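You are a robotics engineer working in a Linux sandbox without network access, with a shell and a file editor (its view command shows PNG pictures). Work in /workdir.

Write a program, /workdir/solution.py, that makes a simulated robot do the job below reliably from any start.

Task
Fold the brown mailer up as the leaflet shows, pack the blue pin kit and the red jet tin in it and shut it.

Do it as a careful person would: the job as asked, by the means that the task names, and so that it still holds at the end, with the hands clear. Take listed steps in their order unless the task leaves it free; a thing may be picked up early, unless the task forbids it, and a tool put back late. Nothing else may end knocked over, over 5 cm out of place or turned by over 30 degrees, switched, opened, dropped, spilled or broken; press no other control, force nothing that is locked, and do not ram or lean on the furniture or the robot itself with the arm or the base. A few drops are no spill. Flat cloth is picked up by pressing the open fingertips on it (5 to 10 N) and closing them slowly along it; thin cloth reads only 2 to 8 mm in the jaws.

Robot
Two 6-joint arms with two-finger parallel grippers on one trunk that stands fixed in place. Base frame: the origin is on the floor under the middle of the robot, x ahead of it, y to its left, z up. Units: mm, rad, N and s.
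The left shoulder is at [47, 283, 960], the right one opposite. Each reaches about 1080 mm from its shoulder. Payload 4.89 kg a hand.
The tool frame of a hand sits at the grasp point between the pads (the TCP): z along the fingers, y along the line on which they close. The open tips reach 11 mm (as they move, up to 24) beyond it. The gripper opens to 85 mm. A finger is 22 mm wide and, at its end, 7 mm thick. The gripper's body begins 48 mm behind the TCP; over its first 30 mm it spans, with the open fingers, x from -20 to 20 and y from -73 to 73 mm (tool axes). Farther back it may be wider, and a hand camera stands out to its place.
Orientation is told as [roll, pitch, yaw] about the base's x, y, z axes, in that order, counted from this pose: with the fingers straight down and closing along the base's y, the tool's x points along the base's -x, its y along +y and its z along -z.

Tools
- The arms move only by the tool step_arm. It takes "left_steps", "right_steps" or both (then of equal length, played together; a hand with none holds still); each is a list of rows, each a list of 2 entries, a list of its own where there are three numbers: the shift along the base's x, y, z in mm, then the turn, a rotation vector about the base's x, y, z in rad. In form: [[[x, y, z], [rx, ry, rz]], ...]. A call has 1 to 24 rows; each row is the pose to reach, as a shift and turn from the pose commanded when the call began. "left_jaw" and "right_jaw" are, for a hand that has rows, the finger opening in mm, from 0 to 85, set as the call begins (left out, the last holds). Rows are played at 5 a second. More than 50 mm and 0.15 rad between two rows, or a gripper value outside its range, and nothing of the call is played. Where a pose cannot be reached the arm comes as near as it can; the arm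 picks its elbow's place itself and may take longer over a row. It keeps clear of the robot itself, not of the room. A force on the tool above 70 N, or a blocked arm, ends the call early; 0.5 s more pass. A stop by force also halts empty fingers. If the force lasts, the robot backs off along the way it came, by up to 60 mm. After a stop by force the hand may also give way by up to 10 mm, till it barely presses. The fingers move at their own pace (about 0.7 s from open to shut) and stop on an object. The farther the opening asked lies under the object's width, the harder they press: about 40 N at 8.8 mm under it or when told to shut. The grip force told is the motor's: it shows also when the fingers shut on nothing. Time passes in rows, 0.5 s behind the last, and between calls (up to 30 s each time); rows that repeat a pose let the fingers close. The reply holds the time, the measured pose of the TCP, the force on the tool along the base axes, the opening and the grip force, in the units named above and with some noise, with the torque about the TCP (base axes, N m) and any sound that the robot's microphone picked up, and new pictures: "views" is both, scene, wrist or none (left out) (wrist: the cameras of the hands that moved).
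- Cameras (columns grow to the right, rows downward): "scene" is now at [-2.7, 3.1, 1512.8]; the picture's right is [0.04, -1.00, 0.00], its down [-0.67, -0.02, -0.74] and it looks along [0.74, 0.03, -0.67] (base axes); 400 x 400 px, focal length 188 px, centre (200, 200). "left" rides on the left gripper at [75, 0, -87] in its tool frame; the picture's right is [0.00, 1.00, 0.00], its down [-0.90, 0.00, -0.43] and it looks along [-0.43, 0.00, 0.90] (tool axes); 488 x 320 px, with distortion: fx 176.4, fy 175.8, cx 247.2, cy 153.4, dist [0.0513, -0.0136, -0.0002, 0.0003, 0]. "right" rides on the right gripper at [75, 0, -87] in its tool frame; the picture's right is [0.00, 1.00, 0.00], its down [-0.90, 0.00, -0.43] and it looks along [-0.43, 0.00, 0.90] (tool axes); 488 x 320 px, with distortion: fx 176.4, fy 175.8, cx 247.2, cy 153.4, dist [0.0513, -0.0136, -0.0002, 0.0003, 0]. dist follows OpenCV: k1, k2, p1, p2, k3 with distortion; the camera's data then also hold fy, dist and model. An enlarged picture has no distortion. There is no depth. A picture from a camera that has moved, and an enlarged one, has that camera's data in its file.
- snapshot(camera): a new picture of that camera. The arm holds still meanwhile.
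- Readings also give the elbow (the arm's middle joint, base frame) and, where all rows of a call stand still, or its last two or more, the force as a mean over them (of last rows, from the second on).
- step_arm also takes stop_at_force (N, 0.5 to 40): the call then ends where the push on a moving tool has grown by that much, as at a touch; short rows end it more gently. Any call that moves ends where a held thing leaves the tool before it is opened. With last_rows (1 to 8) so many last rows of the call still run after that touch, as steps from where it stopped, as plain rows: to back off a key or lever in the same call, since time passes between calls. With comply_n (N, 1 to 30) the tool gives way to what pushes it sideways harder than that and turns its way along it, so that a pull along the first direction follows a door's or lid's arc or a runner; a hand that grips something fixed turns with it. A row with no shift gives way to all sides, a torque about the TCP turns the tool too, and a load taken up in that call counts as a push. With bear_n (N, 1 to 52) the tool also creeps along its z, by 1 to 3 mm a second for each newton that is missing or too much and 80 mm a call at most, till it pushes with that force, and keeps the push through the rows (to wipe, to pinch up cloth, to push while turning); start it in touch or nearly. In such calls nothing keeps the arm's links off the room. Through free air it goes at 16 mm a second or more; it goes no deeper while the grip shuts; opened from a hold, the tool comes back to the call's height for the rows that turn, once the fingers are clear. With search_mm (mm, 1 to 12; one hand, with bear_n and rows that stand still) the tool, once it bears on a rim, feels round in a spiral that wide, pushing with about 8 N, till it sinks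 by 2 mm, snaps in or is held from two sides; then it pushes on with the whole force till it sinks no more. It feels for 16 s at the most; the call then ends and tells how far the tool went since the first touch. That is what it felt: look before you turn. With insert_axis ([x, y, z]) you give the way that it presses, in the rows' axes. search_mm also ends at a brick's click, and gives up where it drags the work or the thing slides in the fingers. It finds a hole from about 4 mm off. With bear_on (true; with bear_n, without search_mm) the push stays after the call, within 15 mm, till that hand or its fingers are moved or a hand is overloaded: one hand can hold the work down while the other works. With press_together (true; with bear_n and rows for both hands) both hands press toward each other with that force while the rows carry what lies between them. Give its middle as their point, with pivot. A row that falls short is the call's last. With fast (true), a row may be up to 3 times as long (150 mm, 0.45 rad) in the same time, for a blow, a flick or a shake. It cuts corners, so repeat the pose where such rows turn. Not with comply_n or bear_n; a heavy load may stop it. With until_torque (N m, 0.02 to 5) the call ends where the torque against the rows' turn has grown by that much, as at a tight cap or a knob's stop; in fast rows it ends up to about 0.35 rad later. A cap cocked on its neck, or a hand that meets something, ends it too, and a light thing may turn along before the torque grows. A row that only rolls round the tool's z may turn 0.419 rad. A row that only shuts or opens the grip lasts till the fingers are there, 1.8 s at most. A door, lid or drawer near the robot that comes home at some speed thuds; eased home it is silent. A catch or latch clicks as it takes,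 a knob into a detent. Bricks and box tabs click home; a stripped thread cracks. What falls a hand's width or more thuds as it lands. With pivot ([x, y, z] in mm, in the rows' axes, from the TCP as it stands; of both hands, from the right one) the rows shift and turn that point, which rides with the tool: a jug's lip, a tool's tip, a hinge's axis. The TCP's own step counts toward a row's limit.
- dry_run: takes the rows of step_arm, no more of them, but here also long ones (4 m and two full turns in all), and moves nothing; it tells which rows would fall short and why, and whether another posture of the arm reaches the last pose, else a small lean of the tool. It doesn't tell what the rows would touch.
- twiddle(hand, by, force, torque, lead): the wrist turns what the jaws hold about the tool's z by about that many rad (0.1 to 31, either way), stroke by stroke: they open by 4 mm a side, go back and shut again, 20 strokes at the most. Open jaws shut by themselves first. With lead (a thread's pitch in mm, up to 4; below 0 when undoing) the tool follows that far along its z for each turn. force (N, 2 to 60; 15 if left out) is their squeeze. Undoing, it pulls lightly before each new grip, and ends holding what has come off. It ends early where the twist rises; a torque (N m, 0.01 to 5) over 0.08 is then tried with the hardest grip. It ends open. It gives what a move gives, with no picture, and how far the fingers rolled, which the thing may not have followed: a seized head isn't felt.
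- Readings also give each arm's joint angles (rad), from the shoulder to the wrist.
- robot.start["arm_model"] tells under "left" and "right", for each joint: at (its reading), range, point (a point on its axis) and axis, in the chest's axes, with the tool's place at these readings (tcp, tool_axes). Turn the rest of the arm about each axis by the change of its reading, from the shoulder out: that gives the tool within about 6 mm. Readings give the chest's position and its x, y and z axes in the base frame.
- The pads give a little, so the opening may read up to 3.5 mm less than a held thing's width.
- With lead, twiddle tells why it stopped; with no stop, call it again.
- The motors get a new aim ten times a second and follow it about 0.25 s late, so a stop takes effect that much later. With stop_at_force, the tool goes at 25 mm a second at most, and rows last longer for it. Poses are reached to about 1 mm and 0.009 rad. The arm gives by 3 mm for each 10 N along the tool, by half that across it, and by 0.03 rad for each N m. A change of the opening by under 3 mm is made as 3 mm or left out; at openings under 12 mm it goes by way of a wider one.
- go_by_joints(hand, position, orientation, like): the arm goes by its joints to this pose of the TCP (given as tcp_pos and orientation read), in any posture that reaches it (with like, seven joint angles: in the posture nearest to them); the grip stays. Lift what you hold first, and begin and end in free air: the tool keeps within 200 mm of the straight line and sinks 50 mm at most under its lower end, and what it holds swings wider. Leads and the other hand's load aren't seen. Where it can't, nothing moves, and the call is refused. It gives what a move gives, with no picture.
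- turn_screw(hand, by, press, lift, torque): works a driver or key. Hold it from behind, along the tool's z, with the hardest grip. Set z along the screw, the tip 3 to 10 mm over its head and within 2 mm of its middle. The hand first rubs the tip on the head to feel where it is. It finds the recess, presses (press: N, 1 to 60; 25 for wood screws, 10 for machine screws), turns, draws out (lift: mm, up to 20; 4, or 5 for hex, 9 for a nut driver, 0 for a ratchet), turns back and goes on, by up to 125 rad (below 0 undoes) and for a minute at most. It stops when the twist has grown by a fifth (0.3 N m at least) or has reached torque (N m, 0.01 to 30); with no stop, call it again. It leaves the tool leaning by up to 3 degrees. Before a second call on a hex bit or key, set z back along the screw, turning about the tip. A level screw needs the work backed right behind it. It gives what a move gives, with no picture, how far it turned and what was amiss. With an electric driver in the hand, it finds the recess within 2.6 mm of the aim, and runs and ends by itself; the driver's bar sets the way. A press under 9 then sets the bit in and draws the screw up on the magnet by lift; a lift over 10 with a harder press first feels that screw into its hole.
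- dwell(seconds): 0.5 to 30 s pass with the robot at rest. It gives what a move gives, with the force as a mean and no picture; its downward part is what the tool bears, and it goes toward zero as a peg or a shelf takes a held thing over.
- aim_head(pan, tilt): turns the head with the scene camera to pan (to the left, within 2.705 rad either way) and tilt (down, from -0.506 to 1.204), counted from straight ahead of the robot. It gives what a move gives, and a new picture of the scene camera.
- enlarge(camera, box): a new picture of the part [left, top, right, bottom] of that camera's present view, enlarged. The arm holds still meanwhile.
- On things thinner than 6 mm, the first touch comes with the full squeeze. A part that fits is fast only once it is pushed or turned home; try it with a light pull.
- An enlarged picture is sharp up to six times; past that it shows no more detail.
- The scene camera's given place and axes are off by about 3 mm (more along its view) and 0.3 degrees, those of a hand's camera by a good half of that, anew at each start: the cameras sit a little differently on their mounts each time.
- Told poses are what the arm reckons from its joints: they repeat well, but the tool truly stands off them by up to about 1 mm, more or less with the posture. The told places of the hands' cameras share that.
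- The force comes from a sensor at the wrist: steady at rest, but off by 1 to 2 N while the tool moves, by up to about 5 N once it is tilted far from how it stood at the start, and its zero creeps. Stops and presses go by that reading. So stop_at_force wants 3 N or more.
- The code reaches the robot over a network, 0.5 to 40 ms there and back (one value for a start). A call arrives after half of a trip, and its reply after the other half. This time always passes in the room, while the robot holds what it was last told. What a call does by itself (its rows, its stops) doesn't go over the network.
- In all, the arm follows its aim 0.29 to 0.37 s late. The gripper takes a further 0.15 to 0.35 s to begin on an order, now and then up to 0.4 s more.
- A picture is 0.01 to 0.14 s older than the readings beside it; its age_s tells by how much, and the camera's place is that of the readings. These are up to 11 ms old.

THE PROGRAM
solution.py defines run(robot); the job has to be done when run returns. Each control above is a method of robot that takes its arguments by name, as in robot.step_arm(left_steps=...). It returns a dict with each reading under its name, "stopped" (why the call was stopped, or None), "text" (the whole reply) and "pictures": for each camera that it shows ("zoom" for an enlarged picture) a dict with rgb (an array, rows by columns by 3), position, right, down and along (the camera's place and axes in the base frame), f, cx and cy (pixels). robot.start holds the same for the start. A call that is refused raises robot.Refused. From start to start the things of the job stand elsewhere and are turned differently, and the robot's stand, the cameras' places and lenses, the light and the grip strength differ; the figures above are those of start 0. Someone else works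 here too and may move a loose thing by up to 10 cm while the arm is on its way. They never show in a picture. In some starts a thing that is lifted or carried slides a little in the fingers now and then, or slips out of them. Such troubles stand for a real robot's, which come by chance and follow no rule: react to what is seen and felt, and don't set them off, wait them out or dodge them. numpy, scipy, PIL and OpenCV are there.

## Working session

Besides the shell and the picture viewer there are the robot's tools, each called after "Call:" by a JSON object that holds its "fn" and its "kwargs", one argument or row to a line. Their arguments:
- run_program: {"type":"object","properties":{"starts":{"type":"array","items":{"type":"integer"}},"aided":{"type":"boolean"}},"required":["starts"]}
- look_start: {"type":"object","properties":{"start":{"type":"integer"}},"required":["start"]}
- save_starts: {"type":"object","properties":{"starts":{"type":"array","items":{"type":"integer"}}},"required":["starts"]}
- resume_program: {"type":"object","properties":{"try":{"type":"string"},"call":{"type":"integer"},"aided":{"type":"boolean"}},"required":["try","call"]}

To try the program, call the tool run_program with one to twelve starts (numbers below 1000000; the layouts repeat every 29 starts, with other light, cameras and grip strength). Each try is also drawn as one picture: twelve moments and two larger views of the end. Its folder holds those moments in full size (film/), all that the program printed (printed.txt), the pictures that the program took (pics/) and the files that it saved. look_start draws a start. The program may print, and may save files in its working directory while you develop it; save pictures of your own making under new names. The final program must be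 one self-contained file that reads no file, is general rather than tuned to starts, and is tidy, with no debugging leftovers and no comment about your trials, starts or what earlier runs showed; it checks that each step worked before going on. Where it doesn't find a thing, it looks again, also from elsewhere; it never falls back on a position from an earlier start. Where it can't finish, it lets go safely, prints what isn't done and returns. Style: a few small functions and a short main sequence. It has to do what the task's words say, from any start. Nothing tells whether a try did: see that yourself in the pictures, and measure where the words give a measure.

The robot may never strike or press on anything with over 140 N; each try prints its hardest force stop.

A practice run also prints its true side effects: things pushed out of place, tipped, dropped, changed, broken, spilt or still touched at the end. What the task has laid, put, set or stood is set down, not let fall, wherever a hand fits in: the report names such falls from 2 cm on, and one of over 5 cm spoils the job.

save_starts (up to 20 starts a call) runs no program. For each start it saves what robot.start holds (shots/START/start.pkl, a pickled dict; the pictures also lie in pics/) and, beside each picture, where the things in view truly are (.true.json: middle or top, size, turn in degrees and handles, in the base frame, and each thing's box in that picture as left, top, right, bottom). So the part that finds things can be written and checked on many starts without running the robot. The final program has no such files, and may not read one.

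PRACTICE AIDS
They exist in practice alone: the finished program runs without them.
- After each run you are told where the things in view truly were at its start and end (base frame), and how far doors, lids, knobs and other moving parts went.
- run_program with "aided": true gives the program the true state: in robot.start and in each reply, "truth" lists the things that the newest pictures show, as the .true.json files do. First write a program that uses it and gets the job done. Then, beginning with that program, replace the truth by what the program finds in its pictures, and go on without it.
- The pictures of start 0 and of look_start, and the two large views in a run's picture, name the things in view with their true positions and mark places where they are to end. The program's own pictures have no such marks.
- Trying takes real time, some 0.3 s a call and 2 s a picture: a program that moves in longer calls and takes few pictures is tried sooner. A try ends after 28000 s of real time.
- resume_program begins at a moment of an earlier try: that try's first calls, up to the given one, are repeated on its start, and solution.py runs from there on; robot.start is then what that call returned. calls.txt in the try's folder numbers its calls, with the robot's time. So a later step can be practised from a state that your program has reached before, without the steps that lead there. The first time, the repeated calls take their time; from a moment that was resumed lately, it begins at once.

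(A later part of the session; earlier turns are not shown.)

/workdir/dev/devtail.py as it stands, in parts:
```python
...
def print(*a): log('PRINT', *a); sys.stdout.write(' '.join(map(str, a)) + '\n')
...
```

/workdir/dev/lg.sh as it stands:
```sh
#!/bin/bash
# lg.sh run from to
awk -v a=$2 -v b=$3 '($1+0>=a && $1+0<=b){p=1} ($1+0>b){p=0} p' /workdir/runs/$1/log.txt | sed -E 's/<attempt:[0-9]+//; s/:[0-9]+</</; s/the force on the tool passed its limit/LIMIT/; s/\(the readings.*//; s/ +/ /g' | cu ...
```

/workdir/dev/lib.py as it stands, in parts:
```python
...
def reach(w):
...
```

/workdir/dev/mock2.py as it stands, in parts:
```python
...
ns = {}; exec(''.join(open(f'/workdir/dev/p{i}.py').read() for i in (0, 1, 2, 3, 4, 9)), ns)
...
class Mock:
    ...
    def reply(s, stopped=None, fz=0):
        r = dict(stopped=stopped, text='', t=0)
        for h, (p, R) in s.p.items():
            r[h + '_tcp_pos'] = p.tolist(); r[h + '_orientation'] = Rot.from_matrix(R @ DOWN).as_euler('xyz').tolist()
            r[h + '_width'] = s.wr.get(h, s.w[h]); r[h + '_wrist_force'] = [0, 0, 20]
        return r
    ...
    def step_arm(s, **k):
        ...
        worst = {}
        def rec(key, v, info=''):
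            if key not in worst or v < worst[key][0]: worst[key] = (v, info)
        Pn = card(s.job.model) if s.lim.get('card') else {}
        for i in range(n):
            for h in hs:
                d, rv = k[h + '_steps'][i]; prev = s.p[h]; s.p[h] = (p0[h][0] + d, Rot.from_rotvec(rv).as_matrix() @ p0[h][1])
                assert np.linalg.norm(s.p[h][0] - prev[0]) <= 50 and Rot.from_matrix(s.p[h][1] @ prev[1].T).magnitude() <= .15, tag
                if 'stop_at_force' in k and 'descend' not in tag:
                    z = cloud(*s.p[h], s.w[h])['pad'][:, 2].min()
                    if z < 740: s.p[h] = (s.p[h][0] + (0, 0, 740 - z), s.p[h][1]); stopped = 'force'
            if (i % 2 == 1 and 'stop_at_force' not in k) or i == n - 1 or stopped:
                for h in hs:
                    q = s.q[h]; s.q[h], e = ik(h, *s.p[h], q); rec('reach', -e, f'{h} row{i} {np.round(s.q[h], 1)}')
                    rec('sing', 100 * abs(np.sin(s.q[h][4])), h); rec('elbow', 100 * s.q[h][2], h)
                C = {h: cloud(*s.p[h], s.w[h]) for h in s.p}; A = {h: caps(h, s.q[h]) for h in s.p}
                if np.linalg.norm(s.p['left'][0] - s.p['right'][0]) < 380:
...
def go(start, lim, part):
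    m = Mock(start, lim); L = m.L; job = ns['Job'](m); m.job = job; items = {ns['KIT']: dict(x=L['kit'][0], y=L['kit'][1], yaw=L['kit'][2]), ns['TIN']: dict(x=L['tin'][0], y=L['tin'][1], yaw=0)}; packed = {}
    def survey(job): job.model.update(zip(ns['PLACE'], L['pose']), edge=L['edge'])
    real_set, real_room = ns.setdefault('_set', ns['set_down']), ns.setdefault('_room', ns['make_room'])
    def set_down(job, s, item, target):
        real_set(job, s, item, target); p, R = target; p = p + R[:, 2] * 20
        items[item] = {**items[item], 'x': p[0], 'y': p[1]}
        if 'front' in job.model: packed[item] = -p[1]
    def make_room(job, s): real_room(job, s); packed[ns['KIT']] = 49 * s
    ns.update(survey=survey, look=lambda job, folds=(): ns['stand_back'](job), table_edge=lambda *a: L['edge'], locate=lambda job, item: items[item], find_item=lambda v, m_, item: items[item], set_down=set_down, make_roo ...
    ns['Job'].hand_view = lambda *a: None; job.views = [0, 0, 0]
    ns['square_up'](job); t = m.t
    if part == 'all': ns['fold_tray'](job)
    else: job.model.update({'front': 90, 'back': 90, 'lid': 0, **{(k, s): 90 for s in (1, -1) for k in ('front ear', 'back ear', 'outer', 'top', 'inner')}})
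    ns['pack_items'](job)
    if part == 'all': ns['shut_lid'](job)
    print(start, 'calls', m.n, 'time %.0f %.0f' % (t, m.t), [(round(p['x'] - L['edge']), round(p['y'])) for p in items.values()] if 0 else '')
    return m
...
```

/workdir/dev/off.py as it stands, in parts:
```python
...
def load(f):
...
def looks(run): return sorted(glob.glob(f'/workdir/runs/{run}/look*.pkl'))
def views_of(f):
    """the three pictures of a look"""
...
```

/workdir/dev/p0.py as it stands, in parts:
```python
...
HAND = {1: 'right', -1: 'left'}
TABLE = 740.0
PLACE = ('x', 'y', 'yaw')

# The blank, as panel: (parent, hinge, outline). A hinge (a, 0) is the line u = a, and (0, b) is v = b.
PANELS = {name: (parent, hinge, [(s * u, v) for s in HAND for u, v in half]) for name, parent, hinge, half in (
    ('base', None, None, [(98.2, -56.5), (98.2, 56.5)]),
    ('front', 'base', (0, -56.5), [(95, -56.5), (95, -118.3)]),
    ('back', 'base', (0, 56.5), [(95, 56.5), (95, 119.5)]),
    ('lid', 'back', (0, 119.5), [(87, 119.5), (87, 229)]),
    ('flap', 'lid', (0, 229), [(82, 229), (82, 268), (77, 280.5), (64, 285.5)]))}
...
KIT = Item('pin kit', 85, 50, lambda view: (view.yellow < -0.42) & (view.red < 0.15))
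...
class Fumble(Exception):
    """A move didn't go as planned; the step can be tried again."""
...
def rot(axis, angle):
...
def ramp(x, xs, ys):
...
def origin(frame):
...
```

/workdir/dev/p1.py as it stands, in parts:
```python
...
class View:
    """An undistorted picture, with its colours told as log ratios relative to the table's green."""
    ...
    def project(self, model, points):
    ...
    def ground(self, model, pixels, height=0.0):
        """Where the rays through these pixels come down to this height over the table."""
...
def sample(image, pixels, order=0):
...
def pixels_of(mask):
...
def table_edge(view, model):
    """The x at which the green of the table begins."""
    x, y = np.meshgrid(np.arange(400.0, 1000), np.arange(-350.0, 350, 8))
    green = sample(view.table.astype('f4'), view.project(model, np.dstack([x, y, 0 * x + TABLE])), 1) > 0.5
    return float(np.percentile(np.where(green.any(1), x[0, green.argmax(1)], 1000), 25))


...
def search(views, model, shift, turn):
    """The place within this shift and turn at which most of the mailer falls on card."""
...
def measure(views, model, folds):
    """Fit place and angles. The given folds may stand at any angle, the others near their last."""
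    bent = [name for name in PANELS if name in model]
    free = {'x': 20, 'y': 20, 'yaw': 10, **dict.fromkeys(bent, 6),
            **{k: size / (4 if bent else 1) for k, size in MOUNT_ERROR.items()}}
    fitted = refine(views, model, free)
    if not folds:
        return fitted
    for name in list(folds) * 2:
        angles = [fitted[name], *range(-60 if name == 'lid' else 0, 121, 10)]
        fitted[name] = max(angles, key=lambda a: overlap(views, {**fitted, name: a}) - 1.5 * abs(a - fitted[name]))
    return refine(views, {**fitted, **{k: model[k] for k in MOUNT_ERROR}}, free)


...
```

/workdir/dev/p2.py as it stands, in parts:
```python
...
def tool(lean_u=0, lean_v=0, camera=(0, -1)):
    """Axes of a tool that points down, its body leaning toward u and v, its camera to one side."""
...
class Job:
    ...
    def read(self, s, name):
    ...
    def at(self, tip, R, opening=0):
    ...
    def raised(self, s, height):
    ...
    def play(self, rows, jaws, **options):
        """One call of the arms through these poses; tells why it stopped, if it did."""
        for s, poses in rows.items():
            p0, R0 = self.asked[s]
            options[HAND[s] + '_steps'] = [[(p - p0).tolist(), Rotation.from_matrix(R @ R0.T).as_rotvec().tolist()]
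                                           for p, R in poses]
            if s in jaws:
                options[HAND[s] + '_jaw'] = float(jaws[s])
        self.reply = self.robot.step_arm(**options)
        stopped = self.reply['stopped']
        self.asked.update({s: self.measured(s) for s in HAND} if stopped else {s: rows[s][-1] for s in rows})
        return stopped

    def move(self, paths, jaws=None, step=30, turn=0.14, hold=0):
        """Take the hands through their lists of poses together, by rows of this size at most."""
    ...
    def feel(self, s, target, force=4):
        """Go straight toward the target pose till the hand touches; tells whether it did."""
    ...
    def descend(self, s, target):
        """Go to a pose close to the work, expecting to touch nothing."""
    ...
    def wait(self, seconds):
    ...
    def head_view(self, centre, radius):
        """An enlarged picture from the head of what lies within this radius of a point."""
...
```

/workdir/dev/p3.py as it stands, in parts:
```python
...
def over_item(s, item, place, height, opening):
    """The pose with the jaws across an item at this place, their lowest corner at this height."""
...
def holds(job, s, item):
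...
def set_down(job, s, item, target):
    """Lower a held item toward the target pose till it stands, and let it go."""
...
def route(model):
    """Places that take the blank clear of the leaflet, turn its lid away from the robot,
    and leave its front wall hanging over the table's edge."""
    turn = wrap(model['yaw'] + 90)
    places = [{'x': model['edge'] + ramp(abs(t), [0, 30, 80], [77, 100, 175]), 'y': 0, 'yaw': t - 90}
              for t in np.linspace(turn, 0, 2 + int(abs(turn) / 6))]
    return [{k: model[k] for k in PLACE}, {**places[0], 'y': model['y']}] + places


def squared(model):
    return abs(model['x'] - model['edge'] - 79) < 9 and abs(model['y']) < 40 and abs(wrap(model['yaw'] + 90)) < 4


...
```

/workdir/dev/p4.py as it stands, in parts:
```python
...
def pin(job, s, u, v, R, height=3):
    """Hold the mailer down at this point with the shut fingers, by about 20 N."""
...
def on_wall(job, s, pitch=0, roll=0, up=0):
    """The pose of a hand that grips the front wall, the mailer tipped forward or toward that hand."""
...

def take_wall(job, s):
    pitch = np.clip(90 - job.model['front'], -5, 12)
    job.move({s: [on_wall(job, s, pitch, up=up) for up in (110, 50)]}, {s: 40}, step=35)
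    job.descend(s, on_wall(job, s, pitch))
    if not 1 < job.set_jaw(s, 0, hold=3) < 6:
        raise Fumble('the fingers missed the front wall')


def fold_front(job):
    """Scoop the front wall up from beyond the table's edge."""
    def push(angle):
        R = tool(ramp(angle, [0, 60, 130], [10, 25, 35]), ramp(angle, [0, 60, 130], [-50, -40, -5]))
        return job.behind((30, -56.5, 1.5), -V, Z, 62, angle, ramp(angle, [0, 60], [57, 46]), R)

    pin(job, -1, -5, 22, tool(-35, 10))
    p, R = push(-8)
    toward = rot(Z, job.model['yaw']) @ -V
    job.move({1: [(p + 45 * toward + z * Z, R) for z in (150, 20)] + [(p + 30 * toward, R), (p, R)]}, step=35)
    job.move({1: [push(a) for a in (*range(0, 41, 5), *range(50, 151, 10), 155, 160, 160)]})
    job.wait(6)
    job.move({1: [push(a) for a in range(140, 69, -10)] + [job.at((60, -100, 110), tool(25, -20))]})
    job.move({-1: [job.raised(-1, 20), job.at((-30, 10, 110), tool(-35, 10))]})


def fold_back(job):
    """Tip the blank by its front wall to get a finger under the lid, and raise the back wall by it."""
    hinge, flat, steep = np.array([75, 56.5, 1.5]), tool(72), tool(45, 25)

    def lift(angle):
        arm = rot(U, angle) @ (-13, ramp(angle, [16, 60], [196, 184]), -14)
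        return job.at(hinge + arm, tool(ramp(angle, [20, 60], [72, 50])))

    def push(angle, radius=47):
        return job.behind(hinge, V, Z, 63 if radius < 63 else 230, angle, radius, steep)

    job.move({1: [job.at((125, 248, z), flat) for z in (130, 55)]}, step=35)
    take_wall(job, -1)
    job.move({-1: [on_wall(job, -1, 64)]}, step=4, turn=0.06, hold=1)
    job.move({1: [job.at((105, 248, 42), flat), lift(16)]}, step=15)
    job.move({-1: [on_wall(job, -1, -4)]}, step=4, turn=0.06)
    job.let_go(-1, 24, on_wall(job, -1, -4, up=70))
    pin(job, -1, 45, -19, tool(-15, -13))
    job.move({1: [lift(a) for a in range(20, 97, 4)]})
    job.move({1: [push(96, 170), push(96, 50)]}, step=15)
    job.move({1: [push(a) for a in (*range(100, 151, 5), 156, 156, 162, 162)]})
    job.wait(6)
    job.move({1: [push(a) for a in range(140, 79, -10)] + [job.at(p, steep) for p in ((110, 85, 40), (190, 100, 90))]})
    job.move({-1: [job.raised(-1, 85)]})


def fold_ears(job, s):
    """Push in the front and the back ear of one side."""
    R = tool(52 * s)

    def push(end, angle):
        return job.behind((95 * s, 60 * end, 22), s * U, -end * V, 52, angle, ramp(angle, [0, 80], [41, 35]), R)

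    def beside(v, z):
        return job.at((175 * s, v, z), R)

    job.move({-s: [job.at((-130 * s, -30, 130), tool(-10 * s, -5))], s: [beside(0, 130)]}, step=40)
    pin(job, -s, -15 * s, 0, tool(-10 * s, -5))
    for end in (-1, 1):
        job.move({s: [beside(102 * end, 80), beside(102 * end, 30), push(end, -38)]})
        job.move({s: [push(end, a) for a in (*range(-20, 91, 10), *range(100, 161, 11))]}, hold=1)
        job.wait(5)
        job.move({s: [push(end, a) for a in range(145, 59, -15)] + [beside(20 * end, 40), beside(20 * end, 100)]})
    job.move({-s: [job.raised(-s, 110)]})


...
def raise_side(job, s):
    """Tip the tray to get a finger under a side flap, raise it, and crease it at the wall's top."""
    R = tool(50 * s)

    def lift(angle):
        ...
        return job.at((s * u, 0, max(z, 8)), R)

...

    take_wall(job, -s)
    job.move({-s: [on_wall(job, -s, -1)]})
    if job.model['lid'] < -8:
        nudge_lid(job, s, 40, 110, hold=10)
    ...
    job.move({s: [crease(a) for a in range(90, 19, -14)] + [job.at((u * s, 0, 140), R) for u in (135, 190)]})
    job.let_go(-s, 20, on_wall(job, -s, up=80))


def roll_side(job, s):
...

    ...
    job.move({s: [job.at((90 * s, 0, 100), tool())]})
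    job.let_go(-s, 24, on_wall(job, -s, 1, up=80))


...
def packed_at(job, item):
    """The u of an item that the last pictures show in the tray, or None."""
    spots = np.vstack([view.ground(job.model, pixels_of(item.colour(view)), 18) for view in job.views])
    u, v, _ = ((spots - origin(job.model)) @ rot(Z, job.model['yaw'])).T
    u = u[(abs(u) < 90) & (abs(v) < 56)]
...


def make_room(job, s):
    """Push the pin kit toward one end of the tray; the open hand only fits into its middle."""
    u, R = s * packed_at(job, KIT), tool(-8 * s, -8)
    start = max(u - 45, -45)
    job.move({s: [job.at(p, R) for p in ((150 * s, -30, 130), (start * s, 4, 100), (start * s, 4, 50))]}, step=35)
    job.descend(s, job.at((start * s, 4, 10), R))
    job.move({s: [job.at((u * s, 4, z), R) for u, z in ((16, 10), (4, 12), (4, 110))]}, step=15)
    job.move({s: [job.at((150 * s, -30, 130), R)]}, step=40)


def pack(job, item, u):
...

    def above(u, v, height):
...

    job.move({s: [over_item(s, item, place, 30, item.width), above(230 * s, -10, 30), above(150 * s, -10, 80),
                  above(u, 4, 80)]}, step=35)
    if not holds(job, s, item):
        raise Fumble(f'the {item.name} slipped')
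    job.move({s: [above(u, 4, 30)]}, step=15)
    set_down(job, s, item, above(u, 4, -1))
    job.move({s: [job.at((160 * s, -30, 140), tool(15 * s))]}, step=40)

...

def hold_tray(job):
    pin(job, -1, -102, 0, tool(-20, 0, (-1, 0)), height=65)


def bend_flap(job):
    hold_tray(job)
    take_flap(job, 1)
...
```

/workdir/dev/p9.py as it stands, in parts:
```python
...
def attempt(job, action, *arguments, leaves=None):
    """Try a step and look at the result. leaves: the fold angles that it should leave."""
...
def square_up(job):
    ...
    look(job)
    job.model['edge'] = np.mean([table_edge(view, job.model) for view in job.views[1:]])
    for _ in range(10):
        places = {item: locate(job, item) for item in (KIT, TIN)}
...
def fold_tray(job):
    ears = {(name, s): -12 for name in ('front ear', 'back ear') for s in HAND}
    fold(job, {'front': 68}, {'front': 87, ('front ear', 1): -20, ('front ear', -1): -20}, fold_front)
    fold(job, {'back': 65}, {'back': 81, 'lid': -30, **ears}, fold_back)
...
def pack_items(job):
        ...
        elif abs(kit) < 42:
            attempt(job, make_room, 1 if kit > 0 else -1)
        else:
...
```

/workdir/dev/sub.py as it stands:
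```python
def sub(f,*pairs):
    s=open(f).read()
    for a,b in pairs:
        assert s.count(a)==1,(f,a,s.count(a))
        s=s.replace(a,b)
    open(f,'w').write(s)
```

```bash
cd /workdir/dev && tail -n 36 ../runs/035_start42/log.txt | sed -E 's/<attempt:[0-9]+//; s/ +/ /g' | cut -c1-150; for r in 38 42 51; do grep -E "fold_front" ../runs/034_start$r/log.txt | head -8 | sed -E 's/<attempt:[0-9]+//; s/ +/ /g' | cut -c1-220; grep LOOK ../runs/034_start$r/log.txt | grep fr= | head -3 | cut -c1-150; done
```

```text
2 53 pin:569<dev_run:997 l[-5.2,22.5,47.6]w0 
3 58 feel:363<descend:370 l[-5.1,22.4,13.6]w0 
4 59 pin:571<dev_run:997 l[-5.2,22.7,5.3]w0L[1,-6,17] 
5 64 dev_run:1003 L[1,-5,16] r[29.5,-109.9,-29.1]w0 
6 67 dev_run:1004 L[2,2,16] r[29.8,-61.4,49.2]w0 
7 68 dev_run:1007 L[2,2,14] r[29.5,-57.0,49.4]w0 
 T 686.0 -1.0 -88.0 0 fr=101
8 69 dev_run:1007 L[2,2,15] r[29.6,-53.7,49.5]w0 
 T 686.0 -1.0 -88.0 0 fr=104
9 70 dev_run:1007 L[3,2,14] r[29.5,-50.4,49.1]w0 
 T 686.0 -1.0 -88.0 0 fr=108
10 71 dev_run:1007 L[2,2,15] r[29.5,-47.4,48.9]w0 
 T 686.0 -1.0 -88.0 0 fr=112
11 72 dev_run:1007 L[3,3,15] r[29.9,-44.0,48.5]w0 
 T 686.0 -1.0 -88.0 0 fr=116
14 73 dev_run:1007 L[2,2,14] r[29.9,-40.5,47.1]w0 
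 T 686.0 -1.0 -88.0 0 fr=120
15 74 dev_run:1007 L[2,2,14] r[29.7,-37.3,45.6]w0 
 T 686.0 -1.0 -88.0 0 fr=124
18 75 dev_run:1007 L[2,2,14] r[30.0,-34.4,44.1]w0 
 T 686.0 -1.0 -88.0 0 fr=128
19 76 dev_run:1007 L[2,2,15] r[30.0,-30.8,42.5]w0 
 T 686.0 -1.0 -88.0 0 fr=132
22 77 dev_run:1007 L[3,3,14] r[30.0,-28.4,40.4]w0R[-1,-4,3] 
 T 686.0 -1.0 -88.0 0 fr=136
23 78 dev_run:1007 L[2,3,14] r[29.9,-26.2,38.5]w0R[-1,-5,3] 
 T 686.0 -1.0 -88.0 0 fr=138 rfe=-6 lfe=-6
26 79 dev_run:1007 L[2,3,14] r[30.0,-23.8,36.4]w0R[0,-8,5] 
 T 686.0 -1.0 -88.0 0 fr=141 rfe=-12 lfe=-12
27 80 dev_run:1007 L[2,4,14] r[29.8,-21.8,34.1]w0R[1,-8,7] 
 T 686.0 -1.0 -88.0 0 fr=144 rfe=-20 lfe=-20
30 81 dev_run:1007 L[2,4,14] r[29.7,-19.6,31.7]w0R[1,-10,8] 
 T 686.0 -1.0 -88.0 0 fr=148 rfe=-28 lfe=-28
END real 76 s 602.5
54 75 pin:569<fold_front:596 l[-4.7,22.0,48.2]w0 
56 80 pin:571<fold_front:596 l[-4.7,22.2,5.1]w0L[-1,-7,17] 
57 85 fold_front:599 L[-1,-7,17] r[30.6,-109.9,-29.2]w0 
58 90 fold_front:600 r[30.5,-22.8,37.7]w0 stopped in row 23 (left hand): the force on the tool passed its limit at 70 N (the readings are from after the stop)
PRINT fold_front: stopped in row 23 (left hand): the force on the tool passed its limit at 70 N (the readings are from after the stop); the commanded pose is now the measured one
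66 LOOK [96.5,-5.0,4.5] m437 cpu1 err [-0.5,-1.0,0.5] fr=72/72 rfe=-1/-0 lfe=-2/-0
88 LOOK [105.3,-3.9,3.5] m435 cpu2 err [-0.7,0.1,0.5] fr=71/70 ba=3/-0 li=-4/0 rfe=-1/-0 rbe=-2/0 lfe=-2/-0 lbe=-3/0
110 LOOK [115.5,-3.5,2.2] m438 cpu2 err [-0.5,-0.5,0.2] fr=70/69 ba=3/-0 li=-4/0 rfe=-1/-0 rbe=-2/0 lfe=-1/-0 lbe=-3/0
40 53 pin:569<fold_front:596 l[-4.9,21.8,48.0]w0 
42 59 pin:571<fold_front:596 l[-5.2,22.1,5.3]w0L[0,-6,18] 
43 64 fold_front:599 L[1,-5,18] r[30.0,-110.3,-29.3]w0 
44 69 fold_front:600 r[29.9,-22.1,38.6]w0 stopped in row 23 (left hand): the force on the tool passed its limit at 70 N (the readings are from after the stop)
PRINT fold_front: stopped in row 23 (left hand): the force on the tool passed its limit at 70 N (the readings are from after the stop); the commanded pose is now the measured one
52 LOOK [94.8,-5.3,5.0] m435 cpu1 err [1.3,-1.3,-0.0] fr=73/73 rfe=-1/-1 lfe=-3/-1
74 LOOK [106.5,4.0,9.1] m444 cpu2 err [1.0,-1.0,0.1] fr=72/72 ba=3/-0 li=-4/0 rfe=-0/-1 rbe=-3/0 lfe=-3/-1 lbe=-3/0
96 LOOK [116.4,6.4,8.3] m427 cpu2 err [0.9,-0.6,0.3] fr=71/71 ba=3/-0 li=-4/0 rfe=-1/-1 rbe=-3/0 lfe=-2/-1 lbe=-3/0
53 71 pin:569<fold_front:596 l[-4.8,22.4,48.2]w0 
55 77 pin:571<fold_front:596 l[-4.4,22.3,5.1]w0L[0,-6,18] 
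56 81 fold_front:599 L[1,-6,18] r[29.4,-109.5,-29.4]w0 
57 85 fold_front:600 r[29.2,-26.5,39.9]w0 stopped in row 22 (left hand): the force on the tool passed its limit at 70 N (the readings are from after the stop)
PRINT fold_front: stopped in row 22 (left hand): the force on the tool passed its limit at 70 N (the readings are from after the stop); the commanded pose is now the measured one
65 LOOK [95.9,-4.1,5.4] m442 cpu1 err [1.4,-0.1,0.4] fr=72/71 rfe=-1/-1 lfe=-2/-1
87 LOOK [105.7,-1.6,4.6] m436 cpu2 err [1.2,-0.6,-0.4] fr=72/70 ba=3/-0 li=-4/0 rfe=-2/-1 rbe=-3/0 lfe=-2/-1 lbe=-3/0
109 LOOK [116.7,0.5,3.8] m457 cpu2 err [1.2,-0.5,-0.2] fr=70/70 ba=3/-0 li=-4/0 rfe=-1/-1 rbe=-3/0 lfe=-1/-1 lbe=-3/0
```

```bash
cd /workdir/dev && for r in 033_start2 034_start43 034_start45 034_start47 034_start58; do echo $r; grep -E "fold_front" ../runs/$r/log.txt | sed -n '5,7p' | sed -E 's/<attempt:[0-9]+//; s/ +/ /g' | cut -c1-120; grep LOOK ../runs/$r/log.txt | grep fr= | head -2 | cut -c1-150; done; ./lg.sh 034_start42 53 74 130
```

```text
033_start2
27 48 wait:383<fold_front:599 L[0,3,17] R[1,-9,8]
28 51 fold_front:600 L[0,2,17] r[59.5,-100.4,111.0]w0 
29 53 fold_front:601 l[-30.4,9.4,109.7]w0 
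33 LOOK [87.1,-0.4,3.2] m425 cpu1 err [-0.4,0.6,0.2] fr=87/87 rfe=-14/-15 lfe=-14/-15
55 LOOK [87.9,1.4,2.6] m380 cpu2 err [-0.6,1.4,-0.4] fr=87/84 ba=79/79 li=-28/-30 rfe=-10/-10 rbe=-10/-9 lfe=-9/-10 lbe=-12/-12
034_start43
74 116 wait:383<fold_front:601 L[1,2,17] R[-3,-9,8]
75 119 fold_front:602 L[1,0,18] r[60.2,-100.3,110.5]w0 
76 121 fold_front:603 l[-30.2,9.5,109.5]w0 
80 LOOK [86.8,-0.2,2.9] m433 cpu1 err [0.8,1.8,-0.1] fr=86/88 rfe=-17/-19 lfe=-18/-19
102 LOOK [88.5,0.9,2.8] m384 cpu2 err [0.5,1.9,-0.2] fr=85/84 ba=80/80 li=-30/-30 rfe=-11/-11 rbe=-9/-9 lfe=-10/-11 lbe=-12/-12
034_start45
64 94 wait:383<fold_front:601 L[2,4,16] R[-3,-8,7]
65 98 fold_front:602 L[2,3,17] r[60.1,-100.0,109.6]w0 
66 100 fold_front:603 l[-29.6,9.9,109.3]w0 
70 LOOK [80.4,-1.0,-0.2] m428 cpu1 err [-2.1,-0.0,-0.2] fr=91/87 rfe=-16/-16 lfe=-16/-16
92 LOOK [81.7,0.1,-0.5] m389 cpu2 err [-1.8,0.1,0.5] fr=90/84 ba=80/80 li=-29/-30 rfe=-11/-10 rbe=-10/-10 lfe=-10/-10 lbe=-13/-13
034_start47
45 72 wait:383<fold_front:601 L[-2,1,16] R[-1,-5,9]
46 76 fold_front:602 L[-3,1,16] r[60.2,-100.7,110.0]w0 
47 77 fold_front:603 l[-30.2,9.9,109.4]w0 
51 LOOK [88.5,-3.1,3.2] m437 cpu1 err [0.0,-1.1,0.2] fr=86/86 rfe=-11/-12 lfe=-11/-12
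73 LOOK [91.1,-2.0,2.2] m390 cpu2 err [-0.4,-1.0,0.2] fr=86/84 ba=80/80 li=-29/-30 rfe=-9/-9 rbe=-10/-9 lfe=-8/-9 lbe=-12/-12
034_start58
27 50 wait:383<fold_front:601 L[-2,-2,14] R[1,-5,8]
28 53 fold_front:602 L[-1,-3,14] r[59.7,-99.6,110.2]w0 
29 55 fold_front:603 l[-30.7,10.0,109.6]w0 
33 LOOK [87.4,-1.2,0.6] m419 cpu1 err [-0.3,0.8,-0.4] fr=82/86 rfe=-10/-12 lfe=-11/-12
55 LOOK [88.0,-1.3,0.2] m404 cpu2 err [-0.6,0.7,0.2] fr=86/83 ba=4/-0 li=-6/0 rfe=-8/-8 rbe=-5/0 lfe=-8/-8 lbe=-6/0
53 83 fold_back:617 r[124.6,245.9,53.5]w0 
54 85 take_wall<fold_back:618 l[-35.0,-73.0,80.5]w40 
55 91 feel<descend:370 l[-35.6,-62.9,32.1]w40 
56 93 set_jaw<take_wall:586 l[-35.0,-62.6,31.0]w3 
57 97 fold_back:619 l[-35.2,-83.1,14.9]w3 
58 99 fold_back:620 r[63.1,248.1,41.1]w0R[3,4,1] 
59 104 fold_back:621 l[-35.8,-53.0,31.9]w4 
 MOVED brown mailer [700.0,1.0,749.0] [706.0,4.0,742.0] -80.0 0
60 105 set_jaw<let_go:379 l[-35.0,-54.1,31.2]w24 
61 106 let_go<fold_back:622 l[-34.5,-49.4,101.2]w24 
62 110 pin<fold_back:623 l[45.7,-19.1,47.7]w0 
63 114 feel<descend:370 l[45.1,-18.7,11.5]w0 
64 116 pin<fold_back:623 l[44.8,-18.8,5.1]w0L[-2,-4,16] 
65 120 fold_back:624 L[-2,-3,17] r[62.3,50.1,185.1]w0 
66 123 fold_back:625 L[-2,-3,16] r[75.5,62.9,51.8]w0 
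67 127 fold_back:626 L[-1,-3,16] r[74.6,13.0,22.4]w0 
68 134 wait<fold_back:627 L[-2,-3,16] 
69 137 fold_back:628 L[-2,-1,16] r[190.1,98.8,89.3]w0 
70 138 fold_back:629 l[44.9,-19.4,80.5]w0 
71 142 stand_back<look:426 l[-212.0,38.7,200.3]w0 r[216.2,1.0,198.9]w0 
74 LOOK [106.5,4.0,9.1] m444 cpu2 err [1.0,-1.0,0.1] fr=72/72 ba=3/-0 li=-4/0 rfe=-0/-1 rbe=-3/0 lfe=-3/-1 lbe=-3/0
```

```bash
cd /workdir/dev && ./lg.sh 034_start43 0 42 150 | grep -v "stand_back"; grep -h "MOVED" ../runs/034_*/log.txt ../runs/033_*/log.txt | grep -v mailer | wc -l
```

```text
6 LOOK [226.4,-47.6,108.7] m412 cpu0 err [-0.6,2.4,-0.3]
 find pin kit scene [866.0,238.1,176.2] [1.0,3.1,-0.8]
 find jet tin scene [662.6,-317.5,168.7] [0.6,1.5,0.0]
10 12 pick<clear_away:524 l[195.2,235.9,98.3]w80 
 find pin kit left [867.6,236.5,176.6] [2.6,1.5,-0.4]
12 13 pick<clear_away:524 l[195.5,233.7,32.5]w80 
13 16 feel<descend:370 l[195.8,233.7,10.8]w80 
14 18 set_jaw<pick:483 l[195.8,233.7,2.8]w50 
 MOVED blue pin kit [865.0,236.0,749.0] [826.0,375.0,759.0] 177.0 0
15 20 clear_away:530 l[203.1,377.8,12.8]w50 
 MOVED blue pin kit [826.0,375.0,759.0] [826.0,375.0,749.0] 177.0 0
16 22 feel<set_down:492 l[202.8,377.7,2.7]w50 stopped in row 6 (left hand): 
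17 23 set_down<clear_away:531 l[202.9,377.7,3.5]w50 
18 25 set_jaw<let_go:379 l[203.0,377.6,5.3]w58 
19 26 let_go<set_down:494 l[202.9,377.7,89.9]w58 
23 LOOK [204.6,-47.9,108.7] m407 cpu0 err [-0.4,2.1,-0.3]
 find pin kit scene [827.3,376.7,176.6] [1.3,1.7,-0.4]
 find jet tin scene [663.0,-315.9,143.4] [1.0,3.1,0.0]
27 33 pick<clear_away:524 r[-175.6,-222.7,98.5]w82 
 find jet tin right [666.2,-318.3,37.6] [4.2,0.7,-0.0]
 MOVED red jet tin [662.0,-319.0,749.0] [721.0,-353.0,749.0] 134.0 0
29 35 pick<clear_away:524 r[-173.6,-226.5,33.3]w82 
 MOVED red jet tin [721.0,-353.0,749.0] [736.0,-361.0,749.0] 135.0 0
30 38 feel<descend:370 r[-173.4,-226.7,11.3]w82 
31 40 set_jaw<pick:483 r[-173.4,-226.7,1.6]w46 
PRINT clear_away: the fingers missed the jet tin
32 41 set_jaw<let_go:379 r[-173.3,-226.7,4.8]w62 
33 43 let_go<withdraw:410 r[-173.4,-226.6,89.9]w62 
34 44 set_jaw<let_go:379 l[88.4,197.4,200.2]w0 
35 46 let_go<withdraw:410 l[99.6,230.6,275.7]w0 
39 LOOK [204.6,-48.0,108.7] m408 cpu0 err [-0.4,2.0,-0.3]
 find pin kit scene [827.7,376.6,176.8] [1.7,1.6,-0.2]
 find jet tin scene [735.4,-359.4,165.7] [-0.6,1.6,0.0]
 MOVED brown mailer [758.0,-50.0,741.0] [733.0,-4.0,742.0] -5.0 0
 find pin kit scene [826.6,376.6,176.7] [0.6,1.6,-0.3]
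 find jet tin scene [736.0,-358.8,165.7] [0.0,2.2,0.0]
 MOVED brown mailer [733.0,-4.0,742.0] [678.0,-1.0,742.0] -42.0 0
 MOVED brown mailer [678.0,-1.0,742.0] [637.0,-1.0,742.0] -87.0 0
 find pin kit scene [827.1,376.3,176.8] [1.1,1.3,-0.2]
 find jet tin scene [736.5,-359.5,165.7] [0.5,1.5,0.0]
 MOVED brown mailer [640.0,-2.0,742.0] [638.0,-1.0,759.0] -87.0 18
 MOVED brown mailer [638.0,-1.0,759.0] [639.0,-1.0,751.0] -87.0 9
 MOVED brown mailer [642.0,0.0,751.0] [643.0,0.0,742.0] -86.0 0
 MOVED brown mailer [646.0,0.0,745.0] [645.0,1.0,762.0] -86.0 12
 MOVED brown mailer [646.0,1.0,762.0] [647.0,0.0,745.0] -86.0 2
 MOVED brown mailer [645.0,0.0,742.0] [646.0,-2.0,759.0] -87.0 10
 MOVED brown mailer [645.0,-2.0,759.0] [646.0,0.0,743.0] -87.0 1
 find pin kit scene [826.7,377.7,176.8] [0.7,2.7,-0.2]
 find pin kit left [827.8,376.3,177.0] [1.8,1.3,0.0]
 MOVED blue pin kit [826.0,376.0,749.0] [644.0,14.0,831.0] -176.0 12
 MOVED blue pin kit [644.0,14.0,831.0] [645.0,15.0,781.0] -176.0 12
 MOVED blue pin kit [645.0,15.0,781.0] [645.0,15.0,760.0] -176.0 12
 MOVED blue pin kit [645.0,15.0,761.0] [647.0,15.0,752.0] -177.0 0
 MOVED brown mailer [645.0,1.0,741.0] [644.0,16.0,741.0] -87.0 0
 MOVED blue pin kit [647.0,15.0,752.0] [645.0,51.0,752.0] -178.0 0
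 MOVED brown mailer [644.0,16.0,741.0] [644.0,26.0,741.0] -88.0 0
 MOVED blue pin kit [645.0,51.0,752.0] [645.0,67.0,752.0] -180.0 0
 MOVED blue pin kit [645.0,67.0,752.0] [645.0,76.0,752.0] -180.0 0
PRINT Stopped: the items aren't both in the tray. Not done: pack the items,shut the mailer
END real 1244 s 553.0
45
```

```bash
cd /workdir/dev && cp -r /workdir/dev /workdir/dev_bak_034 && python3 - <<'E'
from sub import sub
sub('p0.py', ("TABLE = 740.0\n", "TABLE = 740.0\nHOME = 75.0  # from the table's edge to the middle of the base, so that the front wall overhangs\n"))
sub('p1.py',
("1000), 25))", "1000), 8))"),
('''    """Fit place and angles. The given folds may stand at any angle, the others near their last."""
    bent = [name for name in PANELS if name in model]
''','''    """Fit the place, the walls' angles, and the given folds, which may fall short of their angles."""
    bent = [name for name in PANELS if name in model and name in ('front', 'back', 'lid', *folds)]
'''),
("angles = [fitted[name], *range(-60 if name == 'lid' else 0, 121, 10)]", "angles = [fitted[name], *range(-60 if name == 'lid' else 0, folds[name] + 11, 10)]"))
sub('p2.py',
("        stopped = self.reply['stopped']\n", "        stopped = self.reply['stopped'] or ''.join(re.findall('out of reach.*', self.reply['text']))\n"),
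('''            shifted = re.search(r'row (\\d+).*left the tool', stopped or '')
            if shifted and not self.load:
                # The robot also halts when card merely shifts between the fingers.
                rest = {s: poses[first + int(shifted[1]):] or poses[-1:] for s, poses in rows.items()}
                return self.move(rest, jaws, step, turn)
''','''            # Card that shifts between the fingers and a row missed by under 10 mm end a call, but do no harm.
            harmless = re.search(r'row (\\d+).*(left the tool|short by \\d\\.)', stopped)
            if harmless and not self.load:
                rest = {s: poses[first + int(harmless[1]):] for s, poses in rows.items()}
                return self.move(rest, jaws, step, turn) if any(rest.values()) else None
'''))
sub('p3.py', ("[77, 100, 175]", "[HOME, 100, 175]"),
("abs(model['x'] - model['edge'] - 79) < 9", "abs(model['x'] - model['edge'] - HOME - 2) < 9"))
sub('p4.py',
('''def take_wall(job, s):
''','''def take_wall(job, s):
    """Grip the front wall, and draw the mailer back to its place by it."""
'''),
('''        raise Fumble('the fingers missed the front wall')
''','''        raise Fumble('the fingers missed the front wall')
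    job.model.update(x=job.model['edge'] + HOME, y=0, yaw=-90)
    job.move({s: [on_wall(job, s)]}, step=6, turn=0.04)


def bend_over(job, push, start, end):
    """Push a wall on to the end angle, slowly because its ears meet the side flaps, and hold it there."""
    for angle in range(start, end, 8):
        job.move({1: [push(angle + a) for a in (2, 4, 6, 8)]})
        if np.linalg.norm(job.read(1, 'wrist_force')) > 22:
            break
    job.wait(6)
'''),
('''    pin(job, -1, -5, 22, tool(-35, 10))
    p, R = push(-8)
    toward = rot(Z, job.model['yaw']) @ -V
    job.move({1: [(p + 45 * toward + z * Z, R) for z in (150, 20)] + [(p + 30 * toward, R), (p, R)]}, step=35)
    job.move({1: [push(a) for a in (*range(0, 41, 5), *range(50, 151, 10), 155, 160, 160)]})
    job.wait(6)
''','''    angles = [a for a in (-8, *range(0, 41, 5), *range(48, 129, 10)) if a > job.model.get('front', 0) - 35]
    pin(job, -1, -5, 22, tool(-35, 10))
    p, R = push(angles[0])
    toward = rot(Z, job.model['yaw']) @ -V
    job.move({1: [(p + 35 * toward + z * Z, R) for z in (150, 50)]}, step=35)
    job.descend(1, (p + 30 * toward, R))
    job.move({1: [push(a) for a in angles]})
    bend_over(job, push, 128, 160)
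'''),
('''    hinge, flat, steep = np.array([75, 56.5, 1.5]), tool(72), tool(45, 25)

    def lift(angle):
        arm = rot(U, angle) @ (-13, ramp(angle, [16, 60], [196, 184]), -14)
        return job.at(hinge + arm, tool(ramp(angle, [20, 60], [72, 50])))
''','''    hinge, steep = np.array([75, 56.5, 1.5]), tool(45, 25)
    swing = ramp(job.model['edge'], [605, 665], [0, 12])  # the wrist turns toward the robot to reach a far lid
    flat = rot(Z, -swing) @ tool(72)

    def lift(angle):
        arm = rot(U, angle) @ (-13, ramp(angle, [16, 60], [196, 184]), -14)
        return job.at(hinge + arm, rot(Z, ramp(angle, [20, 60], [-swing, 0])) @ tool(ramp(angle, [20, 60], [72, 50])))
'''),
('''    job.move({1: [job.at((125, 248, z), flat) for z in (130, 55)]}, step=35)
    take_wall(job, -1)
''','''    take_wall(job, -1)
    job.move({1: [job.at((125, 248, z), flat) for z in (130, 55)]}, step=35)
'''),
('''    job.move({1: [push(a) for a in (*range(100, 151, 5), 156, 156, 162, 162)]})
    job.wait(6)
''','''    job.move({1: [push(a) for a in range(100, 131, 5)]})
    bend_over(job, push, 130, 162)
'''),
("    R = tool(52 * s)\n", "    R = tool(60 * s)\n"),
("    take_wall(job, -s)\n    job.move({-s: [on_wall(job, -s, -1)]})\n", "    take_wall(job, -s)\n"),
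("    take_wall(job, -s)\n    job.move({-s: [on_wall(job, -s, 1)]})\n", "    take_wall(job, -s)\n"),
("on_wall(job, -s, 1, up=80)", "on_wall(job, -s, up=80)"),
('''def hold_tray(job):
    pin(job, -1, -102, 0, tool(-20, 0, (-1, 0)), height=65)


''',''),
("def bend_flap(job):\n    hold_tray(job)", "def bend_flap(job):\n    hold_tray(job, -1)"),
("    hold_tray(job)\n    job.move({1: [job.at((170, 20, 270)", "    hold_tray(job, -1)\n    job.move({1: [job.at((170, 20, 270)"),
('''    spots = np.vstack([view.ground(job.model, pixels_of(item.colour(view)), 18) for view in job.views])
''','''    view = job.head_view(origin(job.model), 140)
    spots = view.ground(job.model, pixels_of(item.colour(view)), 21)
'''),
("that the last pictures show in the tray", "that the head camera sees in the tray"),
('''def make_room(job, s):
    """Push the pin kit toward one end of the tray; the open hand only fits into its middle."""
    u, R = s * packed_at(job, KIT), tool(-8 * s, -8)
    start = max(u - 45, -45)
    job.move({s: [job.at(p, R) for p in ((150 * s, -30, 130), (start * s, 4, 100), (start * s, 4, 50))]}, step=35)
    job.descend(s, job.at((start * s, 4, 10), R))
    job.move({s: [job.at((u * s, 4, z), R) for u, z in ((16, 10), (4, 12), (4, 110))]}, step=15)
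    job.move({s: [job.at((150 * s, -30, 130), R)]}, step=40)
''','''def hold_tray(job, s):
    pin(job, s, 102 * s, 0, tool(20 * s, 0, (s, 0)), height=65)


def make_room(job, kit):
    """Push the pin kit from this u toward one end of the tray; the open hand only fits into its middle."""
    s = 1 if kit < 0 else -1
    start, R = kit + 45 * s, tool(8 * s, -8)
    hold_tray(job, -s)
    job.move({s: [job.at(p, R) for p in ((150 * s, -30, 130), (start, 4, 100), (start, 4, 50))]}, step=35)
    job.descend(s, job.at((start, 4, 10), R))
    job.move({s: [job.at((u * s, 4, z), R) for u, z in ((-16, 10), (-4, 12), (-4, 110))]}, step=15)
    job.move({s: [job.at((150 * s, -30, 130), R)], -s: [job.raised(-s, 60)]}, step=40)
'''),
('''    job.move({s: [over_item(s, item, place, 30, item.width), above(230 * s, -10, 30), above(150 * s, -10, 80),
                  above(u, 4, 80)]}, step=35)
    if not holds(job, s, item):
        raise Fumble(f'the {item.name} slipped')
    job.move({s: [above(u, 4, 30)]}, step=15)
''','''    way = [over_item(s, item, place, 15, item.width), above(230 * s, -10, 15), above(150 * s, -10, 78), above(u, 4, 78)]
    job.move({s: way}, step=35)
    if not holds(job, s, item):
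        raise Fumble(f'the {item.name} slipped')
    if job.feel(s, above(u, 4, 14), 5):
        job.move({s: way[::-1]}, step=35)
        set_down(job, s, item, over_item(s, item, place, 0, item.width))
        raise Fumble(f"the {item.name} didn't go into the tray")
'''))
sub('p9.py',
("attempt(job, make_room, 1 if kit > 0 else -1)", "attempt(job, make_room, kit)"),
("    job.model['edge'] = np.mean([table_edge(view, job.model) for view in job.views[1:]])\n",
 "    rough = job.model['edge']\n    job.model['edge'] = np.clip(np.mean([table_edge(view, job.model) for view in job.views[1:]]), rough, rough + 35)\n"),
("{'front': 68}", "{'front': 77}"))
E
cat > /tmp/te.py <<'E'
import sys; sys.path.insert(0,'/workdir/dev')
from off import *
LAY=pickle.load(open('/workdir/dev/layouts.pkl','rb'))
def te(view, model, q):
    x, y = np.meshgrid(np.arange(400.0, 1000), np.arange(-350.0, 350, 8))
    green = sample(view.table.astype('f4'), view.project(model, np.dstack([x, y, 0 * x + TABLE])), 1) > 0.5
    return np.percentile(np.where(green.any(1), x[0, green.argmax(1)], 1000), q)
for run in sorted(os.listdir('/workdir/runs')):
    if run[:3] not in('029','033','034'): continue
    f=looks(run)[0]; d,ps,vs=views_of(f); st=int(run.split('start')[1]); m=d['after']
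    head=View('scene',load(sorted(glob.glob(f'/workdir/runs/{run}/pics/*scene.png'))[-1][:-4] if 0 else [p for p in sorted(glob.glob(f'/workdir/runs/{run}/pics/*scene.png')) if not os.path.basename(p).startswith('000')][0][:-4]),{k:v for k,v in m.items() if k in PLACE})
    E=LAY[st%29]['edge']
    print(run,round(E),'head',te(head,{},[8,25])-E,*[te(v,m,[4,8,25])-E for v in vs])
E
python3 /tmp/te.py
```

```text
Traceback (most recent call last):
  File "/tmp/te.py", line 10, in <module>
    f=looks(run)[0]; d,ps,vs=views_of(f); st=int(run.split('start')[1]); m=d['after']
      ~~~~~~~~~~^^^
IndexError: list index out of range
```

```bash
cd /workdir/dev && sed -i "s/('029','033','034')/('033','034')/" /tmp/te.py && python3 /tmp/te.py; cat > /tmp/te2.py <<'E'
import sys; sys.path.insert(0,'/workdir/dev')
from off import *
LAY=pickle.load(open('/workdir/dev/layouts.pkl','rb'))
out=[]
for st in range(29):
    p=pickle.load(open(f'/workdir/shots/{st}/start.pkl','rb'))['pictures']['scene']; v=View('scene',p,{})
    out.append(round(table_edge(v,{})-LAY[st]['edge']))
print(out)
E
python3 /tmp/te2.py
```

```text
033_start13 602 head [-24.57 -18.57] [-18.57 -18.57 -17.57] [-1.57 -1.57  1.43] [-0.57  0.43  3.43]
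033_start19 590 head [-23.38 -22.38] [-12.38 -12.38 -12.38] [ 6.62  7.62 11.62] [ 8.62  9.62 13.62]
033_start2 548 head [-20.02 -20.02] [-16.54 -16.02 -16.02] [0.98 0.98 3.98] [-1.02 -0.02  0.98]
034_start38 546 head [-20.68 -20.68] [-15.68 -15.68 -14.68] [1.32 2.28 4.32] [3.8  5.32 6.32]
034_start42 602 head [-21.57 -21.57] [-21.57 -21.57 -20.57] [-3.57 -3.57  0.43] [-1.09  0.39  1.43]
034_start43 548 head [-16.94 -16.94] [-17.94 -16.02 -15.94] [-0.94  1.02  4.06] [1.54 3.02 6.06]
034_start45 555 head [-31.12 -30.12] [-26.12 -26.12 -25.12] [-7.12 -7.12 -4.12] [-9.12 -8.12 -5.12]
034_start47 604 head [-31.83 -31.83] [-24.83 -24.83 -23.83] [-4.83 -3.83 -1.83] [-3.83 -3.83 -0.83]
034_start51 534 head [-9.34 -8.34] [-2.34 -2.34 -1.34] [17.14 19.66 20.66] [13.66 14.62 17.66]
034_start56 598 head [-17.7 -16.7] [-17.7 -17.7 -16.7] [  2.3   4.3 170.8] [-1.7  -0.7   3.05]
034_start58 649 head [-23.53 -22.53] [-21.53 -21.53 -20.53] [2.47 2.47 3.22] [1.47 1.47 2.47]
[-26, -21, -21, -24, -24, -20, -23, -21, -20, -22, -21, -21, -18, -23, -20, -21, -20, -19, -23, -22, -20, -24, -19, -23, -22, -21, -22, -24, -20]
```

```bash
cd /workdir/dev && python3 - <<'E'
from sub import sub
sub('p9.py', ("    job.model['edge'] = np.clip(np.mean([table_edge(view, job.model) for view in job.views[1:]]), rough, rough + 35)\n",
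"    job.model['edge'] = np.clip([table_edge(view, job.model) for view in job.views[1:]], rough + 12, rough + 36).mean()\n"))
sub('mock2.py', ("def make_room(job, s): real_room(job, s); packed[ns['KIT']] = 49 * s", "def make_room(job, kit): real_room(job, kit); packed[ns['KIT']] = -49"),
("if 'stop_at_force' in k and 'descend' not in tag:", "if 'stop_at_force' in k and 'descend' not in tag and 'pack' not in tag.split('<')[1]:"),
("r[h + '_wrist_force'] = [0, 0, 20]", "r[h + '_wrist_force'] = [0, 0, 20]"),
("table_edge=lambda *a: L['edge']", "table_edge=lambda *a: L['edge'] + int(os.environ.get('FAR', 0))"),
("def survey(job): job.model.update(zip(ns['PLACE'], L['pose']), edge=L['edge'])", "def survey(job): job.model.update(zip(ns['PLACE'], L['pose']), edge=L['edge'] - 22 + int(os.environ.get('FAR', 0)))"))
E
(FAR=20 python3 mock2.py all 0 stand_back,take_,pin:,pack,make_room,fold_ears 2>&1 | grep -v "^low" | cut -c1-170 > /tmp/m0.txt &
python3 mock2.py all 22 none 2>&1 | cut -c1-170 > /tmp/m1.txt; wait); sleep 20; cat /tmp/m0.txt /tmp/m1.txt
```

```text
0 21 pin:572<fold_front:610 | table=2 left link; card=-1 left pad base row3
0 34 set_jaw:375<take_wall:588 | card=-1 left pad front row1
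0 35 take_wall:591<fold_back:634 | card=-1 left pad front row1
0 44 pin:572<fold_back:640 | card=-1 left pad base row3
0 58 pin:572<fold_ears:660 | card=-1 left pad base row3
0 60 fold_ears:663<attempt:860 | card=-1 right pad ('front ear', 1) row5
0 62 fold_ears:662<attempt:860 | card=2 right link ('wing', 1) row9
0 63 fold_ears:663<attempt:860 | card=-1 right pad ('back ear', 1) row3
0 70 pin:572<fold_ears:660 | card=-1 right pad base row3
0 72 fold_ears:663<attempt:860 | card=-1 left pad ('front ear', -1) row5
0 74 fold_ears:662<attempt:860 | card=2 left link ('wing', -1) row9
0 75 fold_ears:663<attempt:860 | card=-1 left pad ('back ear', -1) row3
0 81 set_jaw:375<take_wall:588 | card=-1 left pad front row1
0 82 take_wall:591<raise_side:693 | card=-1 left pad front row1
0 98 set_jaw:375<take_wall:588 | card=-1 left pad front row1
0 99 take_wall:591<roll_side:713 | card=-1 left pad front row1
0 128 set_jaw:375<take_wall:588 | card=-1 right pad front row1
0 129 take_wall:591<raise_side:693 | card=-1 right pad front row1
0 142 set_jaw:375<take_wall:588 | card=-1 right pad front row1
0 143 take_wall:591<roll_side:713 | card=-1 right pad front row1
0 177 set_down:494<pack:774 | card=-1 left pad base row0
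0 184 pin:572<hold_tray:744 | card=-1 left pad ('top', -1) row3
0 187 make_room:754<attempt:860 | card=5 right pad base row3
0 197 set_down:494<pack:774 | card=-1 right pad base row0
0 224 pin:572<hold_tray:744 | card=-1 left pad ('top', -1) row3
0 236 pin:572<hold_tray:744 | card=-1 left pad ('top', -1) row3
0 237 shut:839<attempt:860 | reach=-16 right row8 [ 0.3  1.2  0.   1.1  1.5 -1.2]; elbow=3 right
0 238 shut:840<attempt:860 | reach=-7 right row1 [ 0.3  1.3  0.   1.2  1.5 -1.2]; elbow=3 right
0 calls 249 time 41 682 
22 23 pin:572<fold_front:610 | table=2 left link
22 calls 251 time 50 691 
low |y| 100 140 x-edge -124..337 z 10
low |y| 140 180 x-edge -50..336 z 9
low |y| 180 220 x-edge -48..334 z 2
low |y| 220 260 x-edge -45..333 z 3
low |y| 260 300 x-edge -38..191 z 9
low |y| 300 340 x-edge 62..196 z 11
low |y| 340 380 x-edge 64..86 z 17
low |y| 420 460 x-edge 52..148 z 11
```

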